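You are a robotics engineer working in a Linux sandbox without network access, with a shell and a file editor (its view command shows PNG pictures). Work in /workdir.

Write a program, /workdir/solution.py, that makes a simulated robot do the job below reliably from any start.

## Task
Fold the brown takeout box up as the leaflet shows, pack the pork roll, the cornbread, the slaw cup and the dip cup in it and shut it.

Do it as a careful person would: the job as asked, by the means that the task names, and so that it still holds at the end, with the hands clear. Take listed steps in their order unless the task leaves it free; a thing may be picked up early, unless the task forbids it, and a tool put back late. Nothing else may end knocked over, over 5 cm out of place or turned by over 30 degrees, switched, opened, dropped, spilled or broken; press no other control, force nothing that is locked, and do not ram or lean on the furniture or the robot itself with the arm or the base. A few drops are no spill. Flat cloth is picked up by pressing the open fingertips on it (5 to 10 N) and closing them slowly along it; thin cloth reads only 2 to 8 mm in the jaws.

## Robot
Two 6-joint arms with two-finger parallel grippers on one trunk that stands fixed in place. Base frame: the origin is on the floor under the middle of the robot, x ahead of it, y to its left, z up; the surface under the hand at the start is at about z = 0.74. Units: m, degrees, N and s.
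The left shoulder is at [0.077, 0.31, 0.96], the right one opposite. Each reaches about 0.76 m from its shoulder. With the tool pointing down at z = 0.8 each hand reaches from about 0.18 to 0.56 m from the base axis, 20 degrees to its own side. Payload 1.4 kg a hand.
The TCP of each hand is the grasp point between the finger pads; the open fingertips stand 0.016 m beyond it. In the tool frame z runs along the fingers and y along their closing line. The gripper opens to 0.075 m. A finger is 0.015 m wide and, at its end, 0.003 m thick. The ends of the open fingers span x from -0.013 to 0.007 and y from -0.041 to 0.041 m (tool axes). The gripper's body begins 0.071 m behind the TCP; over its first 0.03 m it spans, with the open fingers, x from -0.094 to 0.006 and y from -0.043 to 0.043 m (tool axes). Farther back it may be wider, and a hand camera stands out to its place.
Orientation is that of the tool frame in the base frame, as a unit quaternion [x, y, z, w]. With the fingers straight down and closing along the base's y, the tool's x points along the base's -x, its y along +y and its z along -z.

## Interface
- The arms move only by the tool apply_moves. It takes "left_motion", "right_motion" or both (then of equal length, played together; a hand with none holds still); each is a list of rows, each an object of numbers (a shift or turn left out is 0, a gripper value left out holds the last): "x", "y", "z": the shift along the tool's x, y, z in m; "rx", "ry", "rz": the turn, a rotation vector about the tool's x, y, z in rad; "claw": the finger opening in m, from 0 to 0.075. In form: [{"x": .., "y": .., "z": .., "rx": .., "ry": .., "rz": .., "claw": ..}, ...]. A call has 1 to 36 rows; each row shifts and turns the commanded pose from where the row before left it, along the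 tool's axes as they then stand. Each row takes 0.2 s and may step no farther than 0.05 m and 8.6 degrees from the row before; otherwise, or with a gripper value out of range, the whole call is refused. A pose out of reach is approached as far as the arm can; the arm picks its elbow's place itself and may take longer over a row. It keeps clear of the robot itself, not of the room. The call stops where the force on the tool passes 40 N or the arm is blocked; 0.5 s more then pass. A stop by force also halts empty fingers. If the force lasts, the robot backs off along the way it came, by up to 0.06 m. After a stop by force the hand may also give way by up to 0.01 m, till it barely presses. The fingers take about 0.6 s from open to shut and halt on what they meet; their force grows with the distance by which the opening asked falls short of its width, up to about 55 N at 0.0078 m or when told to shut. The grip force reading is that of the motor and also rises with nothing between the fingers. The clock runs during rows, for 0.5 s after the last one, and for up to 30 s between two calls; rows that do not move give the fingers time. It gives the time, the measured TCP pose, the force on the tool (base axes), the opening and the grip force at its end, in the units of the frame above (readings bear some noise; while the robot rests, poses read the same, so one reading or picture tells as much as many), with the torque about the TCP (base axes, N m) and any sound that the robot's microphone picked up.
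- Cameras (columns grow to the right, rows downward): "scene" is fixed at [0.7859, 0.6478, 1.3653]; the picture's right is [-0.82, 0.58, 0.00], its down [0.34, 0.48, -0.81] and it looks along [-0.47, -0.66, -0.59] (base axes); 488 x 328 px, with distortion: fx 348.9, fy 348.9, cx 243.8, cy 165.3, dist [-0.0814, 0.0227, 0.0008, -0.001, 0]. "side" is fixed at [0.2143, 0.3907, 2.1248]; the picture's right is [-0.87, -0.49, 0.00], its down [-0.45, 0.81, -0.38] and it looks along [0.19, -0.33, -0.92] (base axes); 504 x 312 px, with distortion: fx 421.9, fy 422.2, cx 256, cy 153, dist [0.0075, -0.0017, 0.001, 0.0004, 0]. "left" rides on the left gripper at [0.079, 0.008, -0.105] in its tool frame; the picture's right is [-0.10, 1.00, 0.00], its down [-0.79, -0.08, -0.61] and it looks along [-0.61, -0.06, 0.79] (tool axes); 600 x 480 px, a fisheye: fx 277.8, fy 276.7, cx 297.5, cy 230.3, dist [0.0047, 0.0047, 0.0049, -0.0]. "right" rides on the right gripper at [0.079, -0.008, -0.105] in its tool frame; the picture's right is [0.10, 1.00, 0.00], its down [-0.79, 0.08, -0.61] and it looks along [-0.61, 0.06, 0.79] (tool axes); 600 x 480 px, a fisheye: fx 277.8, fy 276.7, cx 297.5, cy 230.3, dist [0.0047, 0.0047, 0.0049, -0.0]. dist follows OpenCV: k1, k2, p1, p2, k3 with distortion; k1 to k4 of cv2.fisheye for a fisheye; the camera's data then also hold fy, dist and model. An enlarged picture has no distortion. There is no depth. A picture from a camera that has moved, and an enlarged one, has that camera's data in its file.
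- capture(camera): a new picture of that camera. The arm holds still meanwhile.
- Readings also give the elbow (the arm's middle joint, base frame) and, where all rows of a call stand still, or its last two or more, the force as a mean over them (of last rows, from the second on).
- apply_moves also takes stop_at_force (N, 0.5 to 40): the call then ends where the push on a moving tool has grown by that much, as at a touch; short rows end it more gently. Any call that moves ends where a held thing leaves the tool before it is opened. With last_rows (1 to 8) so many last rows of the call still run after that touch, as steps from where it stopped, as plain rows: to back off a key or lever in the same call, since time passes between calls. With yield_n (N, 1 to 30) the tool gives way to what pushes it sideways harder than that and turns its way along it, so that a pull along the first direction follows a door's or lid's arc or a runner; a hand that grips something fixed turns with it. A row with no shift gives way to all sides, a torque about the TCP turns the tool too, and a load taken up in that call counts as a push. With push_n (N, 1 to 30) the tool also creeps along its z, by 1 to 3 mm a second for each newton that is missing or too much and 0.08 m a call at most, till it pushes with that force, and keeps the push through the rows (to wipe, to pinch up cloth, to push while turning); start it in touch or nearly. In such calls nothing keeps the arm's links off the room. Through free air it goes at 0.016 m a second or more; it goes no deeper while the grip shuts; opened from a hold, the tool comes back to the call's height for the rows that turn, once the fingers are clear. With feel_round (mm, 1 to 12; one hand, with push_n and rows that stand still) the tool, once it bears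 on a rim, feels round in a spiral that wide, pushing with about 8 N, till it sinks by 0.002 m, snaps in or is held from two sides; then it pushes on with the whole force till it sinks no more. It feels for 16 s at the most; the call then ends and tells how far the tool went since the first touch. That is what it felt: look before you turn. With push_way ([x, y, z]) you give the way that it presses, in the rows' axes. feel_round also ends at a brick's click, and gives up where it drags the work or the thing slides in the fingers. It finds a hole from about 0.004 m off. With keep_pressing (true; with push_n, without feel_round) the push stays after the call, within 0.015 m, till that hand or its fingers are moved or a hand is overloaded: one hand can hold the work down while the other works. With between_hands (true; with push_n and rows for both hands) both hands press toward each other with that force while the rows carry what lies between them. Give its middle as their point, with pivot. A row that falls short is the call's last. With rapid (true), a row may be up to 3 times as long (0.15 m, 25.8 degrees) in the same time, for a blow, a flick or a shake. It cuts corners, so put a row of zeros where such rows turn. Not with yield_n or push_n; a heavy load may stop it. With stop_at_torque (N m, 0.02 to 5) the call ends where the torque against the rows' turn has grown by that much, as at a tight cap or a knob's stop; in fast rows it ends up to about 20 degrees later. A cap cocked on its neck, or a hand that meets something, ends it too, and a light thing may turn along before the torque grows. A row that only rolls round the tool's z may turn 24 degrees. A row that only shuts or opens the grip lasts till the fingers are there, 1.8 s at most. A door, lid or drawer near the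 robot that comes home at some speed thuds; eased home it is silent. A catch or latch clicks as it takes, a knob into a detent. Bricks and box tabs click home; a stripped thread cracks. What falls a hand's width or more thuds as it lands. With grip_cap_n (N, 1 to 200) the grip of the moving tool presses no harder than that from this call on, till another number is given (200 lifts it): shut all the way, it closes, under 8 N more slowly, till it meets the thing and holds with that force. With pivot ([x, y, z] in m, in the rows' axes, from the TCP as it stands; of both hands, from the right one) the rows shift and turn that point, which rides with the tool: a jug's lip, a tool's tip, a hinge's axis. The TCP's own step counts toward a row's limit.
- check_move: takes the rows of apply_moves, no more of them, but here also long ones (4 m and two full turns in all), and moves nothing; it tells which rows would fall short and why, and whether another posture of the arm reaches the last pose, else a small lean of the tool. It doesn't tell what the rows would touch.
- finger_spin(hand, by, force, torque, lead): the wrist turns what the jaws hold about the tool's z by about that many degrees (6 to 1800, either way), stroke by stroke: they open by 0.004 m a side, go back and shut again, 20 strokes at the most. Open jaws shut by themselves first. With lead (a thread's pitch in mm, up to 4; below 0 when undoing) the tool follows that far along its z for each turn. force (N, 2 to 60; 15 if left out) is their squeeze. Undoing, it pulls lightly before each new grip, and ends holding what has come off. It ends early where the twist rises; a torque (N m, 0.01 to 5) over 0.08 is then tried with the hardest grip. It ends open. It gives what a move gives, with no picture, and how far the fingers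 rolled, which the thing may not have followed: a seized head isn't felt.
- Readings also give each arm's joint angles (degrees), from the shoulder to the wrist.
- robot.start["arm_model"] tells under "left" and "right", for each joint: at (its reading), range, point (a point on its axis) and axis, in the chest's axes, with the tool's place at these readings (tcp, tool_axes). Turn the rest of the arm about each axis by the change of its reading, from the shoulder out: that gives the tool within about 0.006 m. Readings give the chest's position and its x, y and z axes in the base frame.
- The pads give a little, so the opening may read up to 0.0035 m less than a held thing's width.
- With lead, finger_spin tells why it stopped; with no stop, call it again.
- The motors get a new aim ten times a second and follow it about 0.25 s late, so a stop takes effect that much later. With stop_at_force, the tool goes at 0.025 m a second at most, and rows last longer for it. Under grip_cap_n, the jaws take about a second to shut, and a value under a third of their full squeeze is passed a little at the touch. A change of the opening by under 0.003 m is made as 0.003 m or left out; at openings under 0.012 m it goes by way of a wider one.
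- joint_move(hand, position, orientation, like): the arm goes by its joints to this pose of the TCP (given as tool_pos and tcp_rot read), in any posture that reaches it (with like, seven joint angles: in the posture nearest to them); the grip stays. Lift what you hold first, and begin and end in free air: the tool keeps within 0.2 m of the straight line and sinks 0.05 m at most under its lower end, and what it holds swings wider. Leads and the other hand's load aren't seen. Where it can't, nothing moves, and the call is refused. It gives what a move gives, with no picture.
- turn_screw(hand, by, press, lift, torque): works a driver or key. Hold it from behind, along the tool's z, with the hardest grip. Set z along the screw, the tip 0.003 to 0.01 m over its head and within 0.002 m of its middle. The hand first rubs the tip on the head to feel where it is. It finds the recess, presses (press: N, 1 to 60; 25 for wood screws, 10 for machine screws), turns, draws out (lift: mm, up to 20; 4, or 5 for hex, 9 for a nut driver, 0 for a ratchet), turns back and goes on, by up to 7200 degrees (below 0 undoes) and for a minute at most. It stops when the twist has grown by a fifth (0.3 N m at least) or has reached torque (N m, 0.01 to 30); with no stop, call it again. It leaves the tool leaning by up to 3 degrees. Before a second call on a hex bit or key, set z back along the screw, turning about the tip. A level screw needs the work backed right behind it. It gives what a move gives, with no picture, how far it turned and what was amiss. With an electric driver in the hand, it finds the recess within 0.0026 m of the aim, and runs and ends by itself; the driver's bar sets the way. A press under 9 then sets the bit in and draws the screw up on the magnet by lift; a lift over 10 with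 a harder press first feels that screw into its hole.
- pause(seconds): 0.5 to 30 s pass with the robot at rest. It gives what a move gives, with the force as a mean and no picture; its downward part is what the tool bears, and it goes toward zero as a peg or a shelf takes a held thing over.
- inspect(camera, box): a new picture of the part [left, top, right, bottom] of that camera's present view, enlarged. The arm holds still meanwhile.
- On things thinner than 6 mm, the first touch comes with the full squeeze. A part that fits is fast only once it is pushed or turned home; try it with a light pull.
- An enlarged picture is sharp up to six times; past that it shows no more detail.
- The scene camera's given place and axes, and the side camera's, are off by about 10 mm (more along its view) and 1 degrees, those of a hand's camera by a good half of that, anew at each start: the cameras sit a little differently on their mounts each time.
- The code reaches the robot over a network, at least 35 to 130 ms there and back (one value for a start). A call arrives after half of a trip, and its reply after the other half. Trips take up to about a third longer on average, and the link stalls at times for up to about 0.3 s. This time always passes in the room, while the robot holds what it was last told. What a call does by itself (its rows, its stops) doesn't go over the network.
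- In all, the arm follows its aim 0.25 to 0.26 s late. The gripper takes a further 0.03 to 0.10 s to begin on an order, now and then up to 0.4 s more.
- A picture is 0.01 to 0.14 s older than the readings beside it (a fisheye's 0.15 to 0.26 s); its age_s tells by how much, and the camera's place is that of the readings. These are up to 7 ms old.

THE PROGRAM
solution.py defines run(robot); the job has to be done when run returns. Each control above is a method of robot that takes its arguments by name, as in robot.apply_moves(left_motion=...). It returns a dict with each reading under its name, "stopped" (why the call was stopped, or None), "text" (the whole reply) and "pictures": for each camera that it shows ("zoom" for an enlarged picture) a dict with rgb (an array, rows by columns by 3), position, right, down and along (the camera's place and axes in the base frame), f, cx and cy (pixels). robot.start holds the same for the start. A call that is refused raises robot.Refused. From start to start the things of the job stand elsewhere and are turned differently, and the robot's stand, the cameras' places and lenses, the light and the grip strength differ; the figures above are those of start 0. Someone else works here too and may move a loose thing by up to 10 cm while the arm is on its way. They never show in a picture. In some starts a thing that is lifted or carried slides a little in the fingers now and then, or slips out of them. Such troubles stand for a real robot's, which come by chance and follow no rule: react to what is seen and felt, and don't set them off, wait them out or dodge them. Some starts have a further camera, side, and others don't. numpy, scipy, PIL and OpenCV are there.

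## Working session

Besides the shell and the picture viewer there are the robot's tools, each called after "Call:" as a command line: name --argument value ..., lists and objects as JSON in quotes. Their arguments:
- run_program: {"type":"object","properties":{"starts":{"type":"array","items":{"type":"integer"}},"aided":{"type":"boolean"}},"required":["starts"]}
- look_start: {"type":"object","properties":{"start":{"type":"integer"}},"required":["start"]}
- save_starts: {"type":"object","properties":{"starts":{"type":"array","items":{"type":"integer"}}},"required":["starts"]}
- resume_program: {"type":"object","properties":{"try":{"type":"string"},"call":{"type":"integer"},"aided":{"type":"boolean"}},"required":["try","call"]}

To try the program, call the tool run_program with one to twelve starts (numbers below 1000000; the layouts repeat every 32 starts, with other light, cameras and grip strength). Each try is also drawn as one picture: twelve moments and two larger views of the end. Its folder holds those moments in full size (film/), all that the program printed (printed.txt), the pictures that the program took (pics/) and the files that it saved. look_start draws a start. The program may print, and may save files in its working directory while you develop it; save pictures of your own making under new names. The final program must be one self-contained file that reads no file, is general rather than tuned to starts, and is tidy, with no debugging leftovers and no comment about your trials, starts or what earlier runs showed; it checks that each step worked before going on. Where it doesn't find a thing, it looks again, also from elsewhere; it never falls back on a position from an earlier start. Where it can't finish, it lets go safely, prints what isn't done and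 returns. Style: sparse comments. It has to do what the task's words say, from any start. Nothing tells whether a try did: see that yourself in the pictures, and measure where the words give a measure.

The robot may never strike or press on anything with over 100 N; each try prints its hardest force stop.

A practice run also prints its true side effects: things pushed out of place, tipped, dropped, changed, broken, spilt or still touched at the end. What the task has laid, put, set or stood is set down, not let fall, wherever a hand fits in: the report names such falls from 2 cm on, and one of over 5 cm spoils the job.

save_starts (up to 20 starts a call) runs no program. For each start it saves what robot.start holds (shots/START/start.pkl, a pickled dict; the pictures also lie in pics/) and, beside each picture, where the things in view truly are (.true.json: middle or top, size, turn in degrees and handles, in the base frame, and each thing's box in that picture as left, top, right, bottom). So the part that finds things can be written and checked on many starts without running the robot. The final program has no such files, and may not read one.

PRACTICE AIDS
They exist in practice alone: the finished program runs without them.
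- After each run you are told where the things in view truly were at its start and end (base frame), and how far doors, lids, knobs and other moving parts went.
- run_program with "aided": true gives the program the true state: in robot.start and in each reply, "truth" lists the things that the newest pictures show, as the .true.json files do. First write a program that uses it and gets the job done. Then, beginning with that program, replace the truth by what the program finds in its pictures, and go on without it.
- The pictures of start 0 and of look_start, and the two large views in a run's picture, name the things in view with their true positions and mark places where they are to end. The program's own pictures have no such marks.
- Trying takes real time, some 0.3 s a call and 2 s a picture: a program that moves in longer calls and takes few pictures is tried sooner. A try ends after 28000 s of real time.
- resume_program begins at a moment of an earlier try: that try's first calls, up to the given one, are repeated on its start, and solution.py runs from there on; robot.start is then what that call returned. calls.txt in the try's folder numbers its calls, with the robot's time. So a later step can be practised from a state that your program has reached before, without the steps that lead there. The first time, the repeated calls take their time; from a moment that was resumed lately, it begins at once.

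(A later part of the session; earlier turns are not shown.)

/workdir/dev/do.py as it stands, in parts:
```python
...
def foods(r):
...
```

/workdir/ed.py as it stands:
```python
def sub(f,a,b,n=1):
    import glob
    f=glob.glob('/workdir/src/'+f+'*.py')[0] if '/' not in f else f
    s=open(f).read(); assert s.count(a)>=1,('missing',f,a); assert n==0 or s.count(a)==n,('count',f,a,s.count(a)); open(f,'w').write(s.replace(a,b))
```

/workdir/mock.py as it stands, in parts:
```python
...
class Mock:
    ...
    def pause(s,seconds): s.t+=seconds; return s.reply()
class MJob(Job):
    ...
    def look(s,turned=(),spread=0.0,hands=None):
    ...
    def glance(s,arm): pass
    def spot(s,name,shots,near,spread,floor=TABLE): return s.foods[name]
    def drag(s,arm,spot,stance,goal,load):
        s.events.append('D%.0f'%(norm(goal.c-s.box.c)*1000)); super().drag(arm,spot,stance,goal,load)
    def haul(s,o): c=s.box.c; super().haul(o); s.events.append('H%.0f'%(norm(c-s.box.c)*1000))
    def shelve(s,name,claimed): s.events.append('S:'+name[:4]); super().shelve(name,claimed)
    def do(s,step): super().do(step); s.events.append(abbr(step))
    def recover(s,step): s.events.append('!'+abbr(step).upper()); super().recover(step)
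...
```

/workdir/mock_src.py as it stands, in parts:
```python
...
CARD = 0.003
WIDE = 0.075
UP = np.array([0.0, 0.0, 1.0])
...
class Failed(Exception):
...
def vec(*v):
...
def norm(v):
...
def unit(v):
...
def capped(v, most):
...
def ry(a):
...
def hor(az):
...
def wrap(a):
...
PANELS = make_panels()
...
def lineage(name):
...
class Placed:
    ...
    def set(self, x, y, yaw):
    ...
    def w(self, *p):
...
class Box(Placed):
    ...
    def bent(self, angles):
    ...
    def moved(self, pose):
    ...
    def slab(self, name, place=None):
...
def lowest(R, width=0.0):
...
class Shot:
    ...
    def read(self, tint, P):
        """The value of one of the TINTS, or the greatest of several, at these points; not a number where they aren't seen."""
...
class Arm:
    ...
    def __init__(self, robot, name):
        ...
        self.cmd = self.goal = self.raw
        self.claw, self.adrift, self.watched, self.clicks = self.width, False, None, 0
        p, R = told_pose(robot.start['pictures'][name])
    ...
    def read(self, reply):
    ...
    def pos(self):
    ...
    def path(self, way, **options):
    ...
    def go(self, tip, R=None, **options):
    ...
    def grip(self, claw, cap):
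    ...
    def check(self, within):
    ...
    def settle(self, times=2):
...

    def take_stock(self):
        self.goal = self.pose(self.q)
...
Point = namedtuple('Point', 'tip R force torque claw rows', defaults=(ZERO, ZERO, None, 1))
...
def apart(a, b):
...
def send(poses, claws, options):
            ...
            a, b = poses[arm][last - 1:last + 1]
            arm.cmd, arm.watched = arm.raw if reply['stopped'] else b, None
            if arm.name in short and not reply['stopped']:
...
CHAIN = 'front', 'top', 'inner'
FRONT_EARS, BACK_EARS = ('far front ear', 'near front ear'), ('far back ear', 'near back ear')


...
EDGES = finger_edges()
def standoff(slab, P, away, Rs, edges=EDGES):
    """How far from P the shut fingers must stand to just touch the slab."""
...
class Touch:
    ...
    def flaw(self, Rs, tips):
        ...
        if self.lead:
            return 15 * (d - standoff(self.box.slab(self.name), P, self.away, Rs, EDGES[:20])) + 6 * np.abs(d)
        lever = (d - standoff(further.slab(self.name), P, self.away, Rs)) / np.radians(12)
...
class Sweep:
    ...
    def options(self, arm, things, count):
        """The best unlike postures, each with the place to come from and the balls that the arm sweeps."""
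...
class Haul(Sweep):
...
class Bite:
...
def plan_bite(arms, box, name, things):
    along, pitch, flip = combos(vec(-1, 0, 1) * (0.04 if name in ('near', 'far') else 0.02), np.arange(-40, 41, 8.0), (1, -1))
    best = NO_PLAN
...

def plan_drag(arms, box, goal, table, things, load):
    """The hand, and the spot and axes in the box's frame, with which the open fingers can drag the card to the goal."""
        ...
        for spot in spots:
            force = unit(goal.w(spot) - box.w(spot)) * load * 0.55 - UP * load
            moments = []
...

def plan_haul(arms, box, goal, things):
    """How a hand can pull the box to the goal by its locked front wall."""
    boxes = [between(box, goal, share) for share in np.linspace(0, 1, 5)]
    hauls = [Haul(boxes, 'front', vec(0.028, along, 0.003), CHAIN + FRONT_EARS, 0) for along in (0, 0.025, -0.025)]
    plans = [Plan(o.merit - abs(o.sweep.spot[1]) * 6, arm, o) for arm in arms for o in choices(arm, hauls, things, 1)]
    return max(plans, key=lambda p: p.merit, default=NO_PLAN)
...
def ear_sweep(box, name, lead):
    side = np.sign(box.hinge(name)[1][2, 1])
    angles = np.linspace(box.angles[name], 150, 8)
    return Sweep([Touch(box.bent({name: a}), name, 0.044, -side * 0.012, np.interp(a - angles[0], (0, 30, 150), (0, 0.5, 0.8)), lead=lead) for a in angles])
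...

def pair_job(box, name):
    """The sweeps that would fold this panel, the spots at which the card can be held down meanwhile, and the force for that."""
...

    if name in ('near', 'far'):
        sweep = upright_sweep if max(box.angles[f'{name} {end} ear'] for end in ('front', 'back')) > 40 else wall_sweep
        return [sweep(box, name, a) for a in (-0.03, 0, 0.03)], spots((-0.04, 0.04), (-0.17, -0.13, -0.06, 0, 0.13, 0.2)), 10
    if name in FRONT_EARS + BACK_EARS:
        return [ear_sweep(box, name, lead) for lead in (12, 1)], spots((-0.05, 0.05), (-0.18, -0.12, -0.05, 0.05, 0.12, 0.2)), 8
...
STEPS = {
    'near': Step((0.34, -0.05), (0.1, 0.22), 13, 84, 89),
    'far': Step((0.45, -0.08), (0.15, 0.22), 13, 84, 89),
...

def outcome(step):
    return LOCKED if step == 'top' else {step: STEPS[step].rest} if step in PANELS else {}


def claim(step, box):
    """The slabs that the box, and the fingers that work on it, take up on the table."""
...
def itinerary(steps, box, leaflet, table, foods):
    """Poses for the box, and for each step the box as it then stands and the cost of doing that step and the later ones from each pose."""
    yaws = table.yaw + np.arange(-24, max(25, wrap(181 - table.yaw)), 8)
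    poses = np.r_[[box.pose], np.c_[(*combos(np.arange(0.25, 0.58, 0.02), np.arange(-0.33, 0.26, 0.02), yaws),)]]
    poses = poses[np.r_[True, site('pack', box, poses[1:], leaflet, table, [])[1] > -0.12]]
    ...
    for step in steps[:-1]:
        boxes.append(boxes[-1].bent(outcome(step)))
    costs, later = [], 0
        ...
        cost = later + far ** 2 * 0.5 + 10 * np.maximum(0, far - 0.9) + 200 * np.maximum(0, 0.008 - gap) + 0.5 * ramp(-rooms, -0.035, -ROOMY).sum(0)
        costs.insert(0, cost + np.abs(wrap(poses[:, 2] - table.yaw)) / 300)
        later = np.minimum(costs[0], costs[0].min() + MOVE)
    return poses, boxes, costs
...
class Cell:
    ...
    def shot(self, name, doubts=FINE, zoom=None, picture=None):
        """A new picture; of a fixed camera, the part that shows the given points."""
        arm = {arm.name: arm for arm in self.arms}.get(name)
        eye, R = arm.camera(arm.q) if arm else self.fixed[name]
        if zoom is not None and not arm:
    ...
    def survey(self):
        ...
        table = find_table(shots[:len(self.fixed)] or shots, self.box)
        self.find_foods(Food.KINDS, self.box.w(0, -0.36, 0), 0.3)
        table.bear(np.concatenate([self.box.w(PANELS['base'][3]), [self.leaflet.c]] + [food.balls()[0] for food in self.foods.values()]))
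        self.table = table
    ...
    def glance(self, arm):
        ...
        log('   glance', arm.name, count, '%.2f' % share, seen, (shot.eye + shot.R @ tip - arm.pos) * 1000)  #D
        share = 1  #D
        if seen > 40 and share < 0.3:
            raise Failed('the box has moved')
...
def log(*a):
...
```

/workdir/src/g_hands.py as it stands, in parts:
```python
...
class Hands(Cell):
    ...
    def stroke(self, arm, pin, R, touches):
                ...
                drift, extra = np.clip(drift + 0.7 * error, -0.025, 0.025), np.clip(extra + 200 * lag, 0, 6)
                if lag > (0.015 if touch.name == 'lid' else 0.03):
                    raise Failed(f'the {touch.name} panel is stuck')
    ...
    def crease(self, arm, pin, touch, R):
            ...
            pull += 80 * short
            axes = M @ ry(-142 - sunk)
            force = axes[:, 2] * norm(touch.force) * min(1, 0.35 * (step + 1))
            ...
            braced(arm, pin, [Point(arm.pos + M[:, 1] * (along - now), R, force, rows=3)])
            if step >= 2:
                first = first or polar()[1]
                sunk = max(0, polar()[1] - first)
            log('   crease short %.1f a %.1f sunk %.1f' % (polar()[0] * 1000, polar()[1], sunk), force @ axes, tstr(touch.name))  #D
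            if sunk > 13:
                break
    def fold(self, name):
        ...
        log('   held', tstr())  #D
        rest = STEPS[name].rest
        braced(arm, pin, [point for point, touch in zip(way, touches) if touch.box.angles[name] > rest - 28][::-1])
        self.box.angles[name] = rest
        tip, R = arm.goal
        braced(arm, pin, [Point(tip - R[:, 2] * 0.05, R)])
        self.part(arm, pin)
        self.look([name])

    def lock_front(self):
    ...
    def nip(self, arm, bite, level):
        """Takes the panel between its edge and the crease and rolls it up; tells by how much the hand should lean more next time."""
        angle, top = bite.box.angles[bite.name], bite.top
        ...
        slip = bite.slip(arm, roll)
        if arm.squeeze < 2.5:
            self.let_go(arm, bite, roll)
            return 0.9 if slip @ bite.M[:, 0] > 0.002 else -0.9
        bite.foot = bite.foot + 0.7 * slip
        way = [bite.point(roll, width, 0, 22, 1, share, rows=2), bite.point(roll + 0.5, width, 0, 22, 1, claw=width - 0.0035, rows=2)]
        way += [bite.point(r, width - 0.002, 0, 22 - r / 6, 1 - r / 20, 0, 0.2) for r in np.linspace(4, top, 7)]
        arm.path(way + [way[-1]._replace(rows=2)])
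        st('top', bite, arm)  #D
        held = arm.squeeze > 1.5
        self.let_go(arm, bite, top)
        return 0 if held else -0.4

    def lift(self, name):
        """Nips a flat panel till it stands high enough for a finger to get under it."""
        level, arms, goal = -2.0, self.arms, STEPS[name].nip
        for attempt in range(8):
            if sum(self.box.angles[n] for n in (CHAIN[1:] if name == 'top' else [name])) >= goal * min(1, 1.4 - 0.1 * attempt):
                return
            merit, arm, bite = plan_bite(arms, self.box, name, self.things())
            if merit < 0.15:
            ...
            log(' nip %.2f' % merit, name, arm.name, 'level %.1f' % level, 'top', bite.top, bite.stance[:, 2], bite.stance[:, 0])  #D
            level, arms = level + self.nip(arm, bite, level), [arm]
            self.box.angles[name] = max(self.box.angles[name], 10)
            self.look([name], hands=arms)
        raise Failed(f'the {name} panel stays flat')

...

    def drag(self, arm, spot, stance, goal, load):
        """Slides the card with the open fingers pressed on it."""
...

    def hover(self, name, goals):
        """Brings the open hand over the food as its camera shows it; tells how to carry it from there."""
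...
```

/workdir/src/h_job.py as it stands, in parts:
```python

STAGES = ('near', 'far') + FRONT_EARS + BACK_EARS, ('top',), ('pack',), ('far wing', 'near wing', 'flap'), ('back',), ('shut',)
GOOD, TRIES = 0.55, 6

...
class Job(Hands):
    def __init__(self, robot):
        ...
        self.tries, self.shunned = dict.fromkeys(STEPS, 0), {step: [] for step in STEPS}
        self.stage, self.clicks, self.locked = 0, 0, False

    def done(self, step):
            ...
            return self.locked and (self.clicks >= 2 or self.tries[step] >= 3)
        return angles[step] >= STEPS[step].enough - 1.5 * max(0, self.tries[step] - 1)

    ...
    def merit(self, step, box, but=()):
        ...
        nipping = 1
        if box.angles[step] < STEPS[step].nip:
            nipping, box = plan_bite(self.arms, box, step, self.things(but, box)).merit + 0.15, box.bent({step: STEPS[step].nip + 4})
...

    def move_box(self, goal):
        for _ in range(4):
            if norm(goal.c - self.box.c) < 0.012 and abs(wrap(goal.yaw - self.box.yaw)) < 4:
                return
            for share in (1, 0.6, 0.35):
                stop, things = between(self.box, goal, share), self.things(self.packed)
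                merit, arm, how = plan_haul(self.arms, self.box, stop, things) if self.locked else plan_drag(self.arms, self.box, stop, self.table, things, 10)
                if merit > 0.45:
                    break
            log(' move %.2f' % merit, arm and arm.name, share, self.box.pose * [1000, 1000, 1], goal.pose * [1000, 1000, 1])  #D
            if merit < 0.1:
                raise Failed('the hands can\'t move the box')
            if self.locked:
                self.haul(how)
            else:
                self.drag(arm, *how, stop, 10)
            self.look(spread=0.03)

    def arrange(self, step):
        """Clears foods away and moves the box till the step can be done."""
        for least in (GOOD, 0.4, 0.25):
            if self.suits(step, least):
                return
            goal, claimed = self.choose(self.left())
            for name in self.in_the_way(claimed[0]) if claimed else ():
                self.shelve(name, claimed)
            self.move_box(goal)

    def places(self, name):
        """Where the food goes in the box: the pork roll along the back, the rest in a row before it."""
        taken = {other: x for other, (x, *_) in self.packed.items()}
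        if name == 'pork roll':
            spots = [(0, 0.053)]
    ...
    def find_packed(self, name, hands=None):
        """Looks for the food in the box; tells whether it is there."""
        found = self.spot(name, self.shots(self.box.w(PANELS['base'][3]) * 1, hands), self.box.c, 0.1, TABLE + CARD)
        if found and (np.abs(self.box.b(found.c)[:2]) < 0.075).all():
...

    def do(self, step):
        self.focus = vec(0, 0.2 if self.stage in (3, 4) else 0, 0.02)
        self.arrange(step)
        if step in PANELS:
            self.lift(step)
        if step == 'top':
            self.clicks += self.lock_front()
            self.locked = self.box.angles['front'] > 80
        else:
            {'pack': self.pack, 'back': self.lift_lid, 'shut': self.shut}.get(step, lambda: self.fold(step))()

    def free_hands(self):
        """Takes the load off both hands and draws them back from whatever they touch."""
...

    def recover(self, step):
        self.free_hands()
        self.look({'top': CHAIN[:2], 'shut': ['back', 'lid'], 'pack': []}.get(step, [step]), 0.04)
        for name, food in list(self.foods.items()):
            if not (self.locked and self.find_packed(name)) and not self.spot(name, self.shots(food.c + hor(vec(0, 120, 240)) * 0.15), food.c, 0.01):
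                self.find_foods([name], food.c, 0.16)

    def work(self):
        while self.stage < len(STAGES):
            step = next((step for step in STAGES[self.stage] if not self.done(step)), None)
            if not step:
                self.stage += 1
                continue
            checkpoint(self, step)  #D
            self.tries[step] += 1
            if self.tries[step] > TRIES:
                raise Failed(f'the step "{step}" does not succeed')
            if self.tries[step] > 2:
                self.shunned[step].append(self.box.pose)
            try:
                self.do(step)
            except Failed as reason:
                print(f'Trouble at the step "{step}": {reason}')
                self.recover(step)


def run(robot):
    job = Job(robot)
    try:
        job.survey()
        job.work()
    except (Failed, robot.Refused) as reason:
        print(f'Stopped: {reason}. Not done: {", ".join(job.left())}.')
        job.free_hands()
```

```bash
cd /workdir && for s in 17 1 2 3 5 10; do echo "== $s"; grep -E "crease|held| (near|far) 136|LOOK.*(near|far)=[789]" runs/087_start$s/log.txt | awk '/crease/{printf "%s/%s/%s ", $5,$NF,$(NF-5); next} / 136 /{printf "\nS %s ", $(NF-1); next} /held/{h=1; printf "\n   %s\n", $0; next} /LOOK/{if(h) print "   ", $0; h=0}' | cut -c1-260 | head -22; done
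```

```text
== 17

S near=135 135.2/near=135/0. 140.0/near=139/-0. 145.5/near=143/15. 148.9/near=146/15. 149.8/near=147/-0. 150.2/near=148/0. 150.5/near=148/0. 152.4/near=150/-0. 155.8/near=154/0. 159.7/near=159/0. 
    held <411 -213 176> near=159 nbe=-71 nfe=-71
     LOOK 104 True err [-0.3 0.8 -0.7] near=92/92 nbe=0/-34 nfe=0/-34 WRONG ['near back ear', 'near front ear']

S far=126 
S far=134 136.3/far=135/-0. 141.2/far=139/0. 144.0/far=142/10. 144.4/far=142/10. 144.6/far=142/0. 144.8/far=142/0. 145.0/far=143/-0. 145.1/far=143/-0. 145.2/far=143/-0. 145.1/far=143/-0. 145.1/far=143/0. 
    held <417 -188 174> near=91 nbe=-34 nfe=-34 far=143 fbe=-19 ffe=-19
     LOOK 294 True err [-0.3 0.5 -0.8] near=92/91 nbe=-34/-34 nfe=-34/-34 far=85/85 fbe=0/-7 

    held <417 -190 174> near=91 nbe=-34 far=77 fbe=-7 ffe=148
     LOOK 372 True err [-0.9 -0. -1. ] near=90/91 nbe=-34/-34 nfe=-34/-34 far=75/? ffe=86/83 

    held <417 -189 175> near=91 nbe=-34 nfe=-34 far=92 fbe=-7 ffe=83
     LOOK 395 True err [0.1 -0.1 -0.9] near=90/91 nbe=-34/-34 nfe=-34/-34 far=86/? ffe=85/83 
== 1

   PRINT Trouble at the step "near": the right arm was held up (stopped in row 9 (right hand): the force on the tool passed its limit at 40 N (the readings are from after the stop); the commanded pose is now the measured one)
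     LOOK 142 True err [0.3 -0.2 -0.3] near=7/7 

S near=129 135.5/near=135/-0. 140.1/near=137/0. 146.0/near=142/0. 148.7/near=145/0. 151.3/near=147/-0. 152.2/near=148/0. 153.6/near=150/0. 155.8/near=152/0. 157.9/near=154/-0. 158.4/near=155/0. 158.5/near=155/-0. 
    held <367 -107 132> near=155 nbe=-58 nfe=-52
     LOOK 203 True err [0.1 -0.1 0.2] near=91/91 nbe=0/-29 nfe=0/-26 WRONG ['near back ear', 'near front ear']

   PRINT Trouble at the step "far": the right arm was held up (stopped in row 4 (right hand): the force on the tool passed its limit at 40 N (the readings are from after the stop); the commanded pose is now the measured one)
     LOOK 241 True err [0.5 -0.1 -0.2] near=90/90 nbe=-29/? nfe=-27/-26 far=13/13 

   PRINT Trouble at the step "far": the right arm was held up (stopped in row 4 (right hand): the force on the tool passed its limit at 40 N (the readings are from after the stop); the commanded pose is now the measured one)
     LOOK 272 True err [0.1 -0.1 -0.7] near=90/90 nbe=-29/? nfe=-27/-26 far=14/14 

S far=128 
S far=135 133.3/far=136/0. 138.7/far=139/0. 143.6/far=144/0. 146.5/far=147/0. 147.8/far=148/13. 149.3/far=150/-0. 155.2/far=157/-0. 158.4/far=160/0. 
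    held <370 -82 132> near=90 nbe=-29 nfe=-26 far=160 fbe=-75 ffe=-75
     LOOK 478 True err [0.6 -0.2 -0.4] near=90/90 nbe=-29/? nfe=-26/-26 far=92/92 fbe=0/-36 WRONG ['far back ear']

    held <337 -59 122 t1> front=-5 top=2 near=90 nfe=-26 far=114 fbe=-28 ffe=14
     LOOK 539 True err [1. -0.3 0.1] near=90/90 nbe=-28/-29 nfe=-26/-26 far=92/92 fbe=-27/-28 ffe=5/? 

== 2

S near=134 138.3/near=135/0. 141.5/near=136/0. 148.3/near=141/16. 151.3/near=143/16. 152.4/near=144/16. 153.2/near=146/16. 154.9/near=147/16. 154.9/near=147/0. 155.4/near=147/16. 155.9/near=148/16. 156.6/near=148/16. 
    held <425 -186 167> near=148 nbe=-32 nfe=-32
     LOOK 113 True err [0.3 -0.7 -0.7] near=87/88 nbe=0/-14 nfe=0/-14 WRONG ['near back ear', 'near front ear']

S far=128 
S far=135 132.3/far=136/0. 138.6/far=139/-0. 141.3/far=142/-0. 141.7/far=142/0. 142.2/far=143/0. 142.4/far=143/0. 142.2/far=143/-0. 142.5/far=143/0. 142.6/far=143/-0. 142.8/far=144/-0. 143.2/far=144/-0. 
    held <379 -92 175> near=87 nbe=-14 nfe=-14 far=144 fbe=-21 ffe=-21
     LOOK 234 True err [0.3 -1.2 -0.1] near=86/87 nbe=-13/-14 nfe=-14/-14 far=86/? fbe=0/-8 ffe=0/-8 

    held <379 -92 175> near=87 nbe=-14 nfe=-14 far=79 fbe=-8 ffe=147
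     LOOK 261 True err [0.3 -1.3 -0.1] near=86/87 nbe=-13/-14 nfe=-14/-14 far=80/? fbe=0/-8 ffe=85/82 

    held <379 -92 175> near=87 nbe=-14 nfe=-14 far=92 fbe=-8 ffe=82
     LOOK 285 True err [0.3 -1.3 -0.1] near=86/? nbe=-13/-14 nfe=-14/-14 far=86/? fbe=0/-8 ffe=86/82 
== 3

S near=129 129.4/near=134/-0. 131.3/near=135/0. 135.6/near=138/-0. 137.5/near=140/-0. 139.9/near=142/0. 141.2/near=143/0. 142.2/near=144/-0. 143.2/near=145/-0. 143.7/near=146/0. 143.8/near=146/0. 143.9/near=146/0. 
    held <413 -143 138> near=146 nbe=-26 nfe=-26
     LOOK 163 True err [-0.2 -0.5 0.3] near=87/86 nbe=0/-11 nfe=0/-11 WRONG ['near back ear', 'near front ear']

   PRINT Trouble at the step "far": the right arm was held up (stopped in row 4 (right hand): the force on the tool passed its limit at 40 N (the readings are from after the stop); the commanded pose is now the measured one)
     LOOK 188 True err [-0.8 -0.7 -0.1] near=87/86 nbe=-11/-11 nfe=-11/-11 far=4/? 

S far=132 135.4/far=135/-0. 142.0/far=140/-0. 151.3/far=145/16. 154.5/far=149/16. 158.9/far=154/16. 162.5/far=160/16. 164.7/far=160/16. 
    held <367 -111 144> near=85 nbe=-10 nfe=-10 far=160 fbe=-76 ffe=-76
     LOOK 305 True err [0.4 -0.5 0.6] near=86/85 nbe=-10/? nfe=-11/-10 far=93/? fbe=0/-38 WRONG ['far back ear']

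    held <308 -82 128> near=85 nbe=-10 nfe=-10 far=128 fbe=-38 ffe=2
     LOOK 332 True err [-0. -1.2 -0.2] near=86/85 nbe=-10/? nfe=-11/-10 far=93/92 fbe=-38/-38 

    held <307 -92 118> near=85 nbe=-10 nfe=-10 far=94 fbe=-38 ffe=29
     LOOK 412 True err [-0.3 -0. 0.4] near=86/85 nbe=-11/? nfe=-11/-10 far=93/92 fbe=-38/-38 ffe=6/5 

    held <329 -99 115> near=85 nbe=-10 nfe=-10 far=92 fbe=-38 ffe=74
     LOOK 503 True err [0.2 -0.4 -0.4] near=85/85 nbe=-11/-10 nfe=-11/-10 far=93/92 fbe=-37/-38 ffe=40/? 
== 5

S near=134 134.3/near=136/0. 136.6/near=137/0. 143.4/near=143/16. 146.8/near=146/16. 148.4/near=148/16. 150.9/near=150/16. 155.9/near=156/16. 159.0/near=160/16. 
    held <425 -194 151> near=160 nbe=-74 nfe=-74
     LOOK 253 False err [-0.3 -0.7 0.7] near=89/91 nbe=0/-36 nfe=0/-36 WRONG ['near back ear', 'near front ear']

S far=134 137.1/far=135/0. 147.5/far=142/-0. 155.9/far=147/0. 159.4/far=150/0. 165.8/far=158/0. 168.0/far=159/-0. 168.5/far=159/0. 167.6/far=159/-0. 166.4/far=159/0. 166.1/far=159/0. 166.1/far=159/-0. 
    held <381 -193 158> near=90 nbe=-35 nfe=-35 far=159 fbe=-69 ffe=-73
     LOOK 366 True err [-0. 0.8 0.3] near=90/90 nbe=-36/-35 nfe=-35/-35 far=94/95 fbe=0/-39 WRONG ['far back ear']

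    held <381 -193 158> near=90 nbe=-35 nfe=-35 far=88 fbe=-39 ffe=-41
     LOOK 392 True err [0.3 0.4 0.5] near=90/? nbe=-36/-35 nfe=-35/-35 far=89/88 fbe=-38/-39 ffe=86/-41 WRONG ['far front ear']
== 10

S near=132 134.7/near=136/-0. 139.3/near=138/-0. 145.4/near=143/16. 148.9/near=147/16. 150.8/near=148/16. 153.4/near=151/16. 160.8/near=158/16. 
    held <387 -108 142> near=158 nbe=-69 nfe=-66
     LOOK 212 True err [-0.8 0.7 -0.2] near=89/89 nbe=0/-32 nfe=0/-31 WRONG ['near back ear', 'near front ear']

S far=135 135.0/far=136/-0. 144.4/far=141/0. 149.6/far=145/0. 152.0/far=147/0. 154.4/far=149/0. 156.0/far=152/0. 161.5/far=158/13. 165.4/far=160/-0. 
    held <378 -56 138> near=89 nbe=-32 nfe=-31 far=160 fbe=-75 ffe=-75
     LOOK 306 True err [-0.7 0.7 -0.5] near=89/89 nbe=-33/? nfe=-31/-31 far=92/92 fbe=0/-36 WRONG ['far back ear']

    held <336 -41 125 t1> front=-3 top=3 near=88 nbe=-32 nfe=-31 far=103 fbe=-36 ffe=20
     LOOK 334 True err [-0.9 -0.7 -0.4] near=89/88 nbe=-33/? nfe=-32/-31 far=93/92 fbe=-36/-36 ffe=5/? 

    held <339 -51 123 t1> near=88 nfe=-31 far=75 fbe=-36 ffe=136
     LOOK 419 True err [-0. -1.1 -0.4] near=88/88 nbe=-33/? nfe=-31/-31 far=81/80 fbe=-35/-36 ffe=76/75 

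    held <377 -54 130> near=88 nbe=-32 nfe=-31 far=92 fbe=-36 ffe=75
     LOOK 494 True err [-0.3 -0.2 -0.7] near=88/88 nbe=-32/? nfe=-31/-31 far=92/92 fbe=-36/-36 ffe=76/75 
```

```bash
cd /workdir && python3 - <<'E'
from ed import sub
# steady pictures
sub('d','''    def take_stock(self):''','''    def calm(self):
        """Waits till both arms are at rest, since their cameras' pictures come late."""
        for _ in range(4):
            if self.moving or self.other.moving:
                reply = self.robot.pause(seconds=0.5)
                for arm in self, self.other:
                    before = arm.raw
                    arm.read(reply)
                    arm.moving = apart(before, arm.raw) > 0.003

    def take_stock(self):''')
sub('d','''self.claw, self.adrift, self.watched, self.clicks = self.width, False, None, 0''','''self.claw, self.adrift, self.moving, self.watched, self.clicks = self.width, False, False, None, 0''')
sub('d','''arm.cmd, arm.watched = arm.raw if reply['stopped'] else b, None''','''arm.cmd, arm.moving, arm.watched = arm.raw if reply['stopped'] else b, True, None''')
sub('f','''        arm = {arm.name: arm for arm in self.arms}.get(name)
''','''        self.arms[0].calm()
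        arm = {arm.name: arm for arm in self.arms}.get(name)
''')
sub('f','''        share = 1  #D
''','')
sub('f','''self.box.w(0, -0.36, 0), 0.3)''','''self.box.w(0, -0.36, 0), 0.36)''')
# crease
sub('g','''axes = M @ ry(-142 - sunk)''','''axes = M @ ry(-137 - sunk)''')
sub('g','''            if step >= 2:
                first = first or polar()[1]
                sunk = max(0, polar()[1] - first)
''','''            first = first or polar()[1]
            sunk = max(0, polar()[1] - first)
''')
sub('g','''if sunk > 13:''','''if sunk > 15.5:''')
sub('g','''        rest = STEPS[name].rest
        braced(arm, pin, [point for point, touch in zip(way, touches) if touch.box.angles[name] > rest - 28][::-1])
        self.box.angles[name] = rest
''','''        braced(arm, pin, [point for point, touch in zip(way, touches) if touch.box.angles[name] > STEPS[name].rest - 28][::-1])
        turned = outcome(name, self.box)
        self.box.angles.update(turned)
''')
sub('g','''        self.part(arm, pin)
        self.look([name])
''','''        self.part(arm, pin)
        self.look(list(turned))
''')
sub('g','''if lag > (0.015 if touch.name == 'lid' else 0.03):''','''if lag > (0.015 if touch.name in ('lid',) + EARS else 0.03):''')
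sub('e','''FRONT_EARS, BACK_EARS = ('far front ear', 'near front ear'), ('far back ear', 'near back ear')
''','''WALLS, FRONT_EARS, BACK_EARS = ('near', 'far'), ('far front ear', 'near front ear'), ('far back ear', 'near back ear')
EARS = FRONT_EARS + BACK_EARS
''')
sub('e','''def outcome(step):
    return LOCKED if step == 'top' else {step: STEPS[step].rest} if step in PANELS else {}
''','''def outcome(step, box):
    """The angles that the step should leave; a wall's ears are bent back a little as it is creased."""
    if step in WALLS and not eared(box, step):
        return {step: STEPS[step].rest} | {ear: -13 for ear in EARS if step in lineage(ear)}
    return LOCKED if step == 'top' else {step: STEPS[step].rest} if step in PANELS else {}
''')
sub('e','''boxes[-1].bent(outcome(step))''','''boxes[-1].bent(outcome(step, boxes[-1]))''')
sub('e','''def pair_job(box, name):''','''def eared(box, wall):
    return any(box.angles[ear] > 40 for ear in EARS if wall in lineage(ear))


def pair_job(box, name):''')
sub('e','''    if name in ('near', 'far'):
        sweep = upright_sweep if max(box.angles[f'{name} {end} ear'] for end in ('front', 'back')) > 40 else wall_sweep
''','''    if name in WALLS:
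        sweep = upright_sweep if eared(box, name) else wall_sweep
''')
sub('e','''if name in FRONT_EARS + BACK_EARS:''','''if name in EARS:''')
sub('e','''(0.04 if name in ('near', 'far') else 0.02)''','''(0.04 if name in WALLS else 0.02)''')
sub('e','''13, 84, 89)''','''13, 84, 87)''',2)
sub('e','''angles = np.linspace(box.angles[name], 150, 8)''','''angles = np.linspace(box.angles[name] - 6, 150, 9)''')
sub('e','''            return 15 * (d - standoff(self.box.slab(self.name), P, self.away, Rs, EDGES[:20])) + 6 * np.abs(d)''','''            high = d - standoff(self.box.slab(self.name), P, self.away, Rs, EDGES[:20])
            return (50 if self.name in EARS and self.box.angles[self.name] < 65 else 15) * high + 6 * np.abs(d)''')
# nip
sub('g','''        """Takes the panel between its edge and the crease and rolls it up; tells by how much the hand should lean more next time."""''',
'''        """Takes the panel between its edge and the crease and rolls it up; tells how far the inner finger slid toward the crease."""''')
sub('g','''        if arm.squeeze < 2.5:
            self.let_go(arm, bite, roll)
            return 0.9 if slip @ bite.M[:, 0] > 0.002 else -0.9
''','')
sub('g','''bite.point(roll, width, 0, 22, 1, share, rows=2), bite.point(roll + 0.5, width, 0, 22, 1, claw=width - 0.0035, rows=2)]''','''bite.point(roll, width, 0, 18, 1, share, rows=2), bite.point(roll + 0.5, width, 0, 18, 1, claw=width - 0.0035, rows=2)]''')
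sub('g','''22 - r / 6, 1''','''18 - r / 12, 1''')
sub('g','''        held = arm.squeeze > 1.5
        self.let_go(arm, bite, top)
        return 0 if held else -0.4
''','''        self.let_go(arm, bite, top)
        return slip @ bite.M[:, 0]
''')
sub('g','''        level, arms, goal = -2.0, self.arms, STEPS[name].nip
        for attempt in range(8):
            if sum(self.box.angles[n] for n in (CHAIN[1:] if name == 'top' else [name])) >= goal * min(1, 1.4 - 0.1 * attempt):
                return
''','''        level, arms = -2.0, self.arms
        for attempt in range(8):
            before = raised(self.box, name)
            if before >= STEPS[name].nip * min(1, 1.4 - 0.1 * attempt):
                return
''')
sub('g','''            level, arms = level + self.nip(arm, bite, level), [arm]
            self.box.angles[name] = max(self.box.angles[name], 10)
            self.look([name], hands=arms)
''','''            slid, arms = self.nip(arm, bite, level), [arm]
            self.box.angles[name] = max(self.box.angles[name], 10)
            self.look([name], hands=arms)
            if raised(self.box, name) < before + 1.5:
                level += 0.9 if slid > 0.004 else -0.9
''')
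sub('e','''def claim(step, box):''','''def raised(box, step):
    return sum(box.angles[name] for name in (CHAIN[1:] if step == 'top' else [step]))


def flat(box, step):
    """Whether the step's panel lies too low for a finger to get under it."""
    return STEPS[step].nip > 0 and raised(box, step) < STEPS[step].nip


def claim(step, box):''')
sub('h','''if box.angles[step] < STEPS[step].nip:''','''if flat(box, step):''')
# haul
sub('e','''    """How a hand can pull the box to the goal by its locked front wall."""
    boxes = [between(box, goal, share) for share in np.linspace(0, 1, 5)]
    hauls = [Haul(boxes, 'front', vec(0.028, along, 0.003), CHAIN + FRONT_EARS, 0) for along in (0, 0.025, -0.025)]
''','''    """How a hand can pull the box to the goal by one of its walls."""
    boxes = [between(box, goal, share) for share in np.linspace(0, 1, 5)]
    hauls = [Haul(boxes, wall, vec(0.028, along, CARD * (wall == 'front')), CHAIN + FRONT_EARS if wall == 'front' else (wall,), 0)
             for wall in handles(box) for along in (0, 0.025, -0.025)]
''')
sub('e','''def plan_haul(arms, box, goal, things):''','''def handles(box):
    """The walls by which the box can be held."""
    return ['front'] if box.angles['front'] > 80 else [wall for wall in WALLS if box.angles[wall] > 65]


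def plan_haul(arms, box, goal, things):''')
sub('e','''    yaws = table.yaw + np.arange(-24, max(25, wrap(181 - table.yaw)), 8)
''','''    yaws = np.r_[box.yaw, table.yaw + np.arange(-24, max(25, wrap(181 - table.yaw)), 8)]
''')
sub('e','''        costs.insert(0, cost + np.abs(wrap(poses[:, 2] - table.yaw)) / 300)
''','''        costs.insert(0, cost + np.abs(wrap(poses[:, 2] - table.yaw)) / 300 + 50 * (poses[:, 2] != box.yaw) * (not handles(boxes[k])))
''')
s=open('/workdir/src/g_hands.py').read()
a=s.index('    def drag(self'); b=s.index('    def hover(self')
s=s[:a]+'''    def drag(self, arm, spot, stance, goal):
        """Slides the flat card with the open fingers pressed on it."""
        R = self.box.R @ stance
        tip, end = (box.w(spot) + UP * lowest(R) for box in (self.box, goal))
        self.clear_for(arm, [(point, R, -UP * DRAG) for point in (tip, (tip + end) / 2, end)])
        self.travel(arm, tip + UP * 0.05, R, WIDE)
        self.glance(arm)
        arm.go(tip + UP * 0.006)
        arm.settle()
        arm.path([Point(tip - UP * 0.002, R, rows=2), Point(tip, R, -UP * DRAG, rows=2)])
        arm.check(0.015)
        start, end, pull = arm.pos, end + capped((end - tip) * 0.15, 0.012), unit(end - tip) * DRAG * 0.4
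        arm.path([Point(tip, R, pull - UP * DRAG), Point(end, R, pull - UP * DRAG)], step=0.015)
        arm.path([Point(end, R, pull - UP * DRAG + capped((end - arm.pos) * [150, 150, 0], 2), rows=2)])
        log('   left', (end - arm.pos) * 1000, tstr())  #D
        self.box.set(*(self.box.c + (arm.pos - start) * 0.87)[:2], self.box.yaw)
        tip = np.r_[arm.pos[:2], tip[2]]
        arm.path([Point(tip, R, -UP * DRAG, rows=2), Point(tip, R, -UP * 2), Point(tip + UP * 0.01, R), Point(tip + UP * 0.05, R)], step=0.02)

    def haul(self, option):
        """Pulls the box along by a wall."""
        arm, touches = option.arm, option.sweep.touches
        self.make_way(arm.other, option.balls)
        self.enter(option)
        arm.go(touches[0].P)
        arm.grip(0, 20)
        log('   wall', touches[0].name, arm.width * 1000, arm.squeeze, tstr())  #D
        if arm.width < 0.018:
            arm.path([Point(touch.P + UP * 0.001, touch.turn @ option.R) for touch in touches[1:]], step=0.02, turn=5)
            arm.settle(3)
            self.box.set(*(touches[-1].box.c + arm.pos - touches[-1].P)[:2], touches[-1].box.yaw)
            log('   left', (arm.pos - touches[-1].P) * 1000, tstr())  #D
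        arm.bias, arm.goal = np.zeros(6), (arm.pos, arm.goal[1])
        withdraw(arm, 0.025, 3)

'''+s[b:]
open('/workdir/src/g_hands.py','w').write(s)
sub('e','''def plan_drag(arms, box, goal, table, things, load):''','''DRAG = 7


def plan_drag(arms, box, goal, table, things):''')
sub('e','''force = unit(goal.w(spot) - box.w(spot)) * load * 0.55 - UP * load''','''force = (unit(goal.c - box.c) * 0.55 - UP) * DRAG''')
s=open('/workdir/src/h_job.py').read()
a=s.index('    def move_box(self'); b=s.index('    def places(self')
s=s[:a]+'''    def move_box(self, goal):
        """Takes the box to the goal, or as far toward it as one hand can."""
        things = self.things(self.packed)
        for least, share in ((0.45, 1), (0.45, 0.6), (0.3, 1), (0.3, 0.6), (0.2, 0.35)):
            stop = between(self.box, goal, share)
            merit, arm, how = plan_haul(self.arms, self.box, stop, things)
            log(' haul %.2f' % merit, arm and arm.name, share, self.box.pose * [1000, 1000, 1], goal.pose * [1000, 1000, 1])  #D
            if merit > least:
                self.haul(how)
                return self.look(spread=0.03)
            if not self.locked and norm(stop.c - self.box.c) > 0.01:
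                stop.set(*stop.c[:2], self.box.yaw)
                merit, arm, how = plan_drag(self.arms, self.box, stop, self.table, things)
                log(' drag %.2f' % merit, arm and arm.name)  #D
                if merit > least:
                    self.drag(arm, *how, stop)
                    return self.look(spread=0.04)
        raise Failed('the hands can\\'t move the box')

    def arrange(self, step):
        """Clears foods away and moves the box till the step can be done."""
        for least in (GOOD, GOOD, 0.45, 0.45, 0.35, 0.3, 0.25):
            if self.suits(step, least):
                return
            goal, claimed = self.choose(self.left())
            for name in self.in_the_way(claimed[0]) if claimed else ():
                self.shelve(name, claimed)
            if norm(goal.c - self.box.c) < 0.006 and abs(wrap(goal.yaw - self.box.yaw)) < 2:
                return
            self.move_box(goal)

'''+s[b:]
a=s.index('    def do(self'); b=s.index('    def free_hands(self')
s=s[:a]+'''    def do(self, step):
        if step in PANELS and flat(self.box, step):
            self.lift(step)
        if step == 'top':
            self.clicks += self.lock_front()
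            self.locked = self.box.angles['front'] > 80
        else:
            {'pack': self.pack, 'back': self.lift_lid, 'shut': self.shut}.get(step, lambda: self.fold(step))()

'''+s[b:]
a=s.index('    def recover(self'); b=s.index('def run(robot')
s=s[:a]+'''    def recover(self, step):
        """Finds out how the box and the foods stand after some trouble."""
        self.free_hands()
        self.look({'top': CHAIN[:2], 'shut': ['back', 'lid'], 'pack': []}.get(step, lineage(step)[1::-1] if step in EARS else [step]), 0.04)
        shots = self.foods and self.shots(np.concatenate([food.c + hor(vec(0, 90, 180, 270)) * 0.1 for food in self.foods.values()]))
        for name, food in list(self.foods.items()):
            found = self.spot(name, shots, food.c, 0.015)
            if found:
                self.foods[name] = found
            elif not (self.locked and self.find_packed(name)):
                self.find_foods([name], food.c, 0.16)

    def attempt(self, step):
        self.focus = vec(0, 0.2 if step in LID_STEPS else 0, 0.02)
        if self.tries[step] >= TRIES or self.troubles >= TROUBLES:
            raise Failed(f'the step "{step}" does not succeed')
        if self.tries[step] >= 2 + (step in WALLS):
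            self.shunned[step].append(self.box.pose)
        try:
            self.arrange(step)
            self.tries[step] += 1
            self.do(step)
        except Failed as reason:
            print(f'Trouble at the step "{step}": {reason}')
            self.troubles += 1
            self.recover(step)

    def work(self):
        while self.stage < len(STAGES):
            step = next((step for step in STAGES[self.stage] if not self.done(step)), None)
            if step:
                checkpoint(self, step)  #D
                self.attempt(step)
            else:
                self.stage += 1


'''+s[b:]
open('/workdir/src/h_job.py','w').write(s)
sub('h','''STAGES = ('near', 'far') + FRONT_EARS + BACK_EARS, ('top',), ('pack',), ('far wing', 'near wing', 'flap'), ('back',), ('shut',)
GOOD, TRIES = 0.55, 6''','''LID_STEPS = 'far wing', 'near wing', 'flap', 'back'
STAGES = WALLS + EARS, ('top',), ('pack',), LID_STEPS, ('shut',)
GOOD, TRIES, TROUBLES = 0.55, 6, 16''')
sub('h','''self.stage, self.clicks, self.locked = 0, 0, False''','''self.stage, self.troubles, self.clicks, self.locked = 0, 0, 0, False''')
sub('h','''        return angles[step] >= STEPS''','''        if step in WALLS and eared(self.box, step) and not all(map(self.done, EARS)):
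            return True
        return angles[step] >= STEPS''')
sub('h','''self.box.w(PANELS['base'][3]) * 1,''','''self.box.w(PANELS['base'][3]),''')
sub('h','''lineage(step)[1::-1] if step in EARS else [step]''','''lineage(step)[::-1] if step in EARS else [step]''')
sub('h','''self.look({'top': CHAIN[:2], 'shut': ['back', 'lid'], 'pack': []}.get(step, lineage(step)[::-1] if step in EARS else [step]), 0.04)''',
'''self.look(lineage(step)[::-1] if step in EARS else {'top': CHAIN[:2], 'shut': ['back', 'lid'], 'pack': []}.get(step, [step]), 0.04)''')
sub('/workdir/mock.py','''    def drag(s,arm,spot,stance,goal,load):
        s.events.append('D%.0f'%(norm(goal.c-s.box.c)*1000)); super().drag(arm,spot,stance,goal,load)''','''    def drag(s,arm,spot,stance,goal):
        s.events.append('D%.0f'%(norm(goal.c-s.box.c)*1000)); super().drag(arm,spot,stance,goal)''')
E
python3 lint.py; (python3 mock.py 17 1 > /tmp/m1.txt 2>&1 & python3 mock.py 3 10 > /tmp/m2.txt 2>&1; wait); cat /tmp/m1.txt /tmp/m2.txt
```

```text
unused ['name', 'rim_of', 'sides_of']
unused methods []
unused attrs {'squeeze'}
17 ok t 713 calls 436 cpu 85 near far S:pork H51 ffe H57 nfe fbe H45 nbe top H126 pack H200 fw nw flap H82 back shut
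1 ok t 753 calls 450 cpu 105 S:dip  D147 near H56 far H20 ffe nfe fbe H89 nbe H63 top pack H256 fw nw flap H120 back H72 shut
Trouble at the step "back": there is no place for the step "back"
Trouble at the step "back": there is no place for the step "back"
Trouble at the step "back": there is no place for the step "back"
Trouble at the step "back": there is no place for the step "back"
Trouble at the step "back": there is no place for the step "back"
Trouble at the step "back": there is no place for the step "back"
Trouble at the step "back": there is no place for the step "back"
Trouble at the step "back": there is no place for the step "back"
Trouble at the step "back": there is no place for the step "back"
Trouble at the step "back": there is no place for the step "back"
Trouble at the step "back": there is no place for the step "back"
Trouble at the step "back": there is no place for the step "back"
Trouble at the step "back": there is no place for the step "back"
Trouble at the step "back": there is no place for the step "back"
Trouble at the step "back": there is no place for the step "back"
Trouble at the step "back": there is no place for the step "back"
3 FAILED the step "back" does not succeed t 674 calls 411 cpu 194 S:dip  D99 near far H61 ffe nfe fbe S:corn H126 nbe H146 top H128 S:slaw pack fw H165 nw flap !BACK !BACK !BACK !BACK !BACK !BACK !BACK !BACK !BACK !BACK !BACK !BACK !BACK !BACK !BACK !BACK
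10 ok t 827 calls 490 cpu 87 S:slaw S:dip  D109 near H29 far H0 ffe nfe fbe S:pork S:corn H170 nbe H72 top S:corn pack fw H171 nw flap H128 back shut
```

```bash
cd /workdir && grep -A12 "== back" /tmp/mock/3/log.txt | head -14; grep -A12 "== back" /tmp/mock/1/log.txt | head -12; grep -A6 "== back" /tmp/mock/10/log.txt | head -12; cat > /tmp/a.py <<'E'
import sys,os; sys.path.insert(0,'/workdir'); sys.argv=['x']
exec(open('/workdir/mock.py').read().split("if __name__")[0])
import glob
TAP=Tap(Mock(3))
f=sorted(glob.glob('/tmp/mock/3/ck_*'),key=lambda f:int(f.split('_')[-1][:-4]))[-1]
job=load_job(f)
for pose in [(0.35,-0.25,140),(0.4,-0.25,150),(0.45,-0.2,150),(0.45,-0.2,165),(0.4,-0.2,180),(0.42,-0.1,180),(0.5,-0.2,135)]:
    box=job.box.moved(pose)
    sweeps,spots,load=pair_job(box,'back')
    far,gap,_=site('back',box,box.pose[None],job.leaflet,job.table,[])
    _print(pose,'%.2f %.3f'%(far[0],gap[0]),[['%.2f'%max([o.merit for o in s.options(a,job.things((),box),1)],default=0) for s in sweeps] for a in job.arms],'%.2f'%job.merit('back',box))
E
python3 /tmp/a.py
```

```text
== back (try 1) call 411 t 674 cpu 74 [570. 30. 135.]
 try back [430. -30. 159.] cost 0.53 merit 0.23
 try back [410. -70. 167.] cost 0.67 merit 0.23
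 try back [470. 10. 159.] cost 0.80 merit 0.23
 try back [450. -30. 143.] cost 0.97 merit 0.23
 try back [450. 10. 143.] cost 0.98 merit 0.23
 try back [450. -70. 143.] cost 0.99 merit 0.23
 try back [390. -110. 159.] cost 1.03 merit 0.23
 try back [450. -110. 143.] cost 1.04 merit 0.23
PRINT Trouble at the step "back": there is no place for the step "back"
== back (try 1) call 411 t 674 cpu 81 [570. 30. 135.]
 try back [430. -30. 159.] cost 0.53 merit 0.23
 try back [410. -70. 167.] cost 0.67 merit 0.23
 try back [470. 10. 159.] cost 0.80 merit 0.23
== back (try 1) call 383 t 632 cpu 164 [570. 70. 127.]
 try back [410. 10. 159.] cost 0.34 merit 0.21
 try back [390. -30. 159.] cost 0.44 merit 0.21
 try back [430. -30. 151.] cost 0.53 merit 0.21
 try back [450. 30. 151.] cost 0.55 merit 0.21
 try back [450. 70. 143.] cost 0.63 merit 0.35
 try back [470. 70. 159.] cost 0.81 merit 0.35
 try back [450. -70. 143.] cost 0.88 merit 0.35
 try back [470. -30. 143.] cost 0.95 merit 0.35
 haul 0.97 left 1 [570. 70. 127.] [450. 70. 143.]
 wall front 10.0 0 
 left [0. -0. 1.] 
== back (try 1) call 429 t 720 cpu 264 [570. 30. 135.]
 try back [430. -30. 151.] cost 0.53 merit 0.24
 try back [470. 10. 151.] cost 0.96 merit 0.30
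 try back [450. -70. 143.] cost 0.99 merit 0.30
 try back [450. -110. 143.] cost 1.04 merit 0.30
 try back [470. -30. 143.] cost 1.06 merit 0.30
 try back [490. -70. 135.] cost 1.10 merit 0.31
(0.35, -0.25, 140) 1.14 -0.039 [['0.00', '0.00', '1.00', '1.00'], ['0.00', '0.00', '0.00', '0.00']] -1.00
(0.4, -0.25, 150) 1.04 -0.009 [['1.00', '0.99', '0.90', '1.00'], ['0.00', '0.00', '0.00', '0.00']] -0.21
(0.45, -0.2, 150) 0.95 -0.023 [['1.00', '1.00', '0.00', '0.00'], ['0.00', '0.00', '0.00', '0.00']] -1.00
(0.45, -0.2, 165) 1.10 -0.024 [['1.00', '1.00', '0.00', '0.00'], ['0.00', '0.00', '0.00', '0.00']] -1.00
(0.4, -0.2, 180) 0.98 -0.025 [['1.00', '1.00', '0.00', '0.00'], ['0.00', '0.00', '0.00', '0.00']] -1.71
(0.42, -0.1, 180) 0.76 -0.027 [['1.00', '1.00', '1.00', '0.49'], ['0.00', '0.00', '0.00', '0.00']] 0.30
(0.5, -0.2, 135) 1.08 -0.006 [['1.00', '1.00', '1.00', '1.00'], ['0.00', '0.00', '0.00', '0.00']] -1.00
```

```bash
cd /workdir && python3 - <<'E'
from ed import sub
sub('g','''        return plan_pair(arms, sweeps, spots, load, self.things(but, box)), load''','''        things = [(middle, R, half - 0.005 * (name == 'back')) for middle, R, half in self.things(but, box)]
        return plan_pair(arms, sweeps, spots, load, things), load''')
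E
./build.py dev "TRIES = 3\nTROUBLES = 5\nHALT = lambda job, step: TAP.t > 1500"; cp mock_src.py /tmp/keep.py; (nohup python3 mock.py 3 0 2 4 6 8 12 14 16 18 20 22 24 26 28 30 > /tmp/m1.txt 2>&1 &) ; (nohup python3 mock.py 5 7 9 11 13 15 19 21 23 25 27 29 31 > /tmp/m2.txt 2>&1 &) ; sleep 2
```

```text
2753 lines
```

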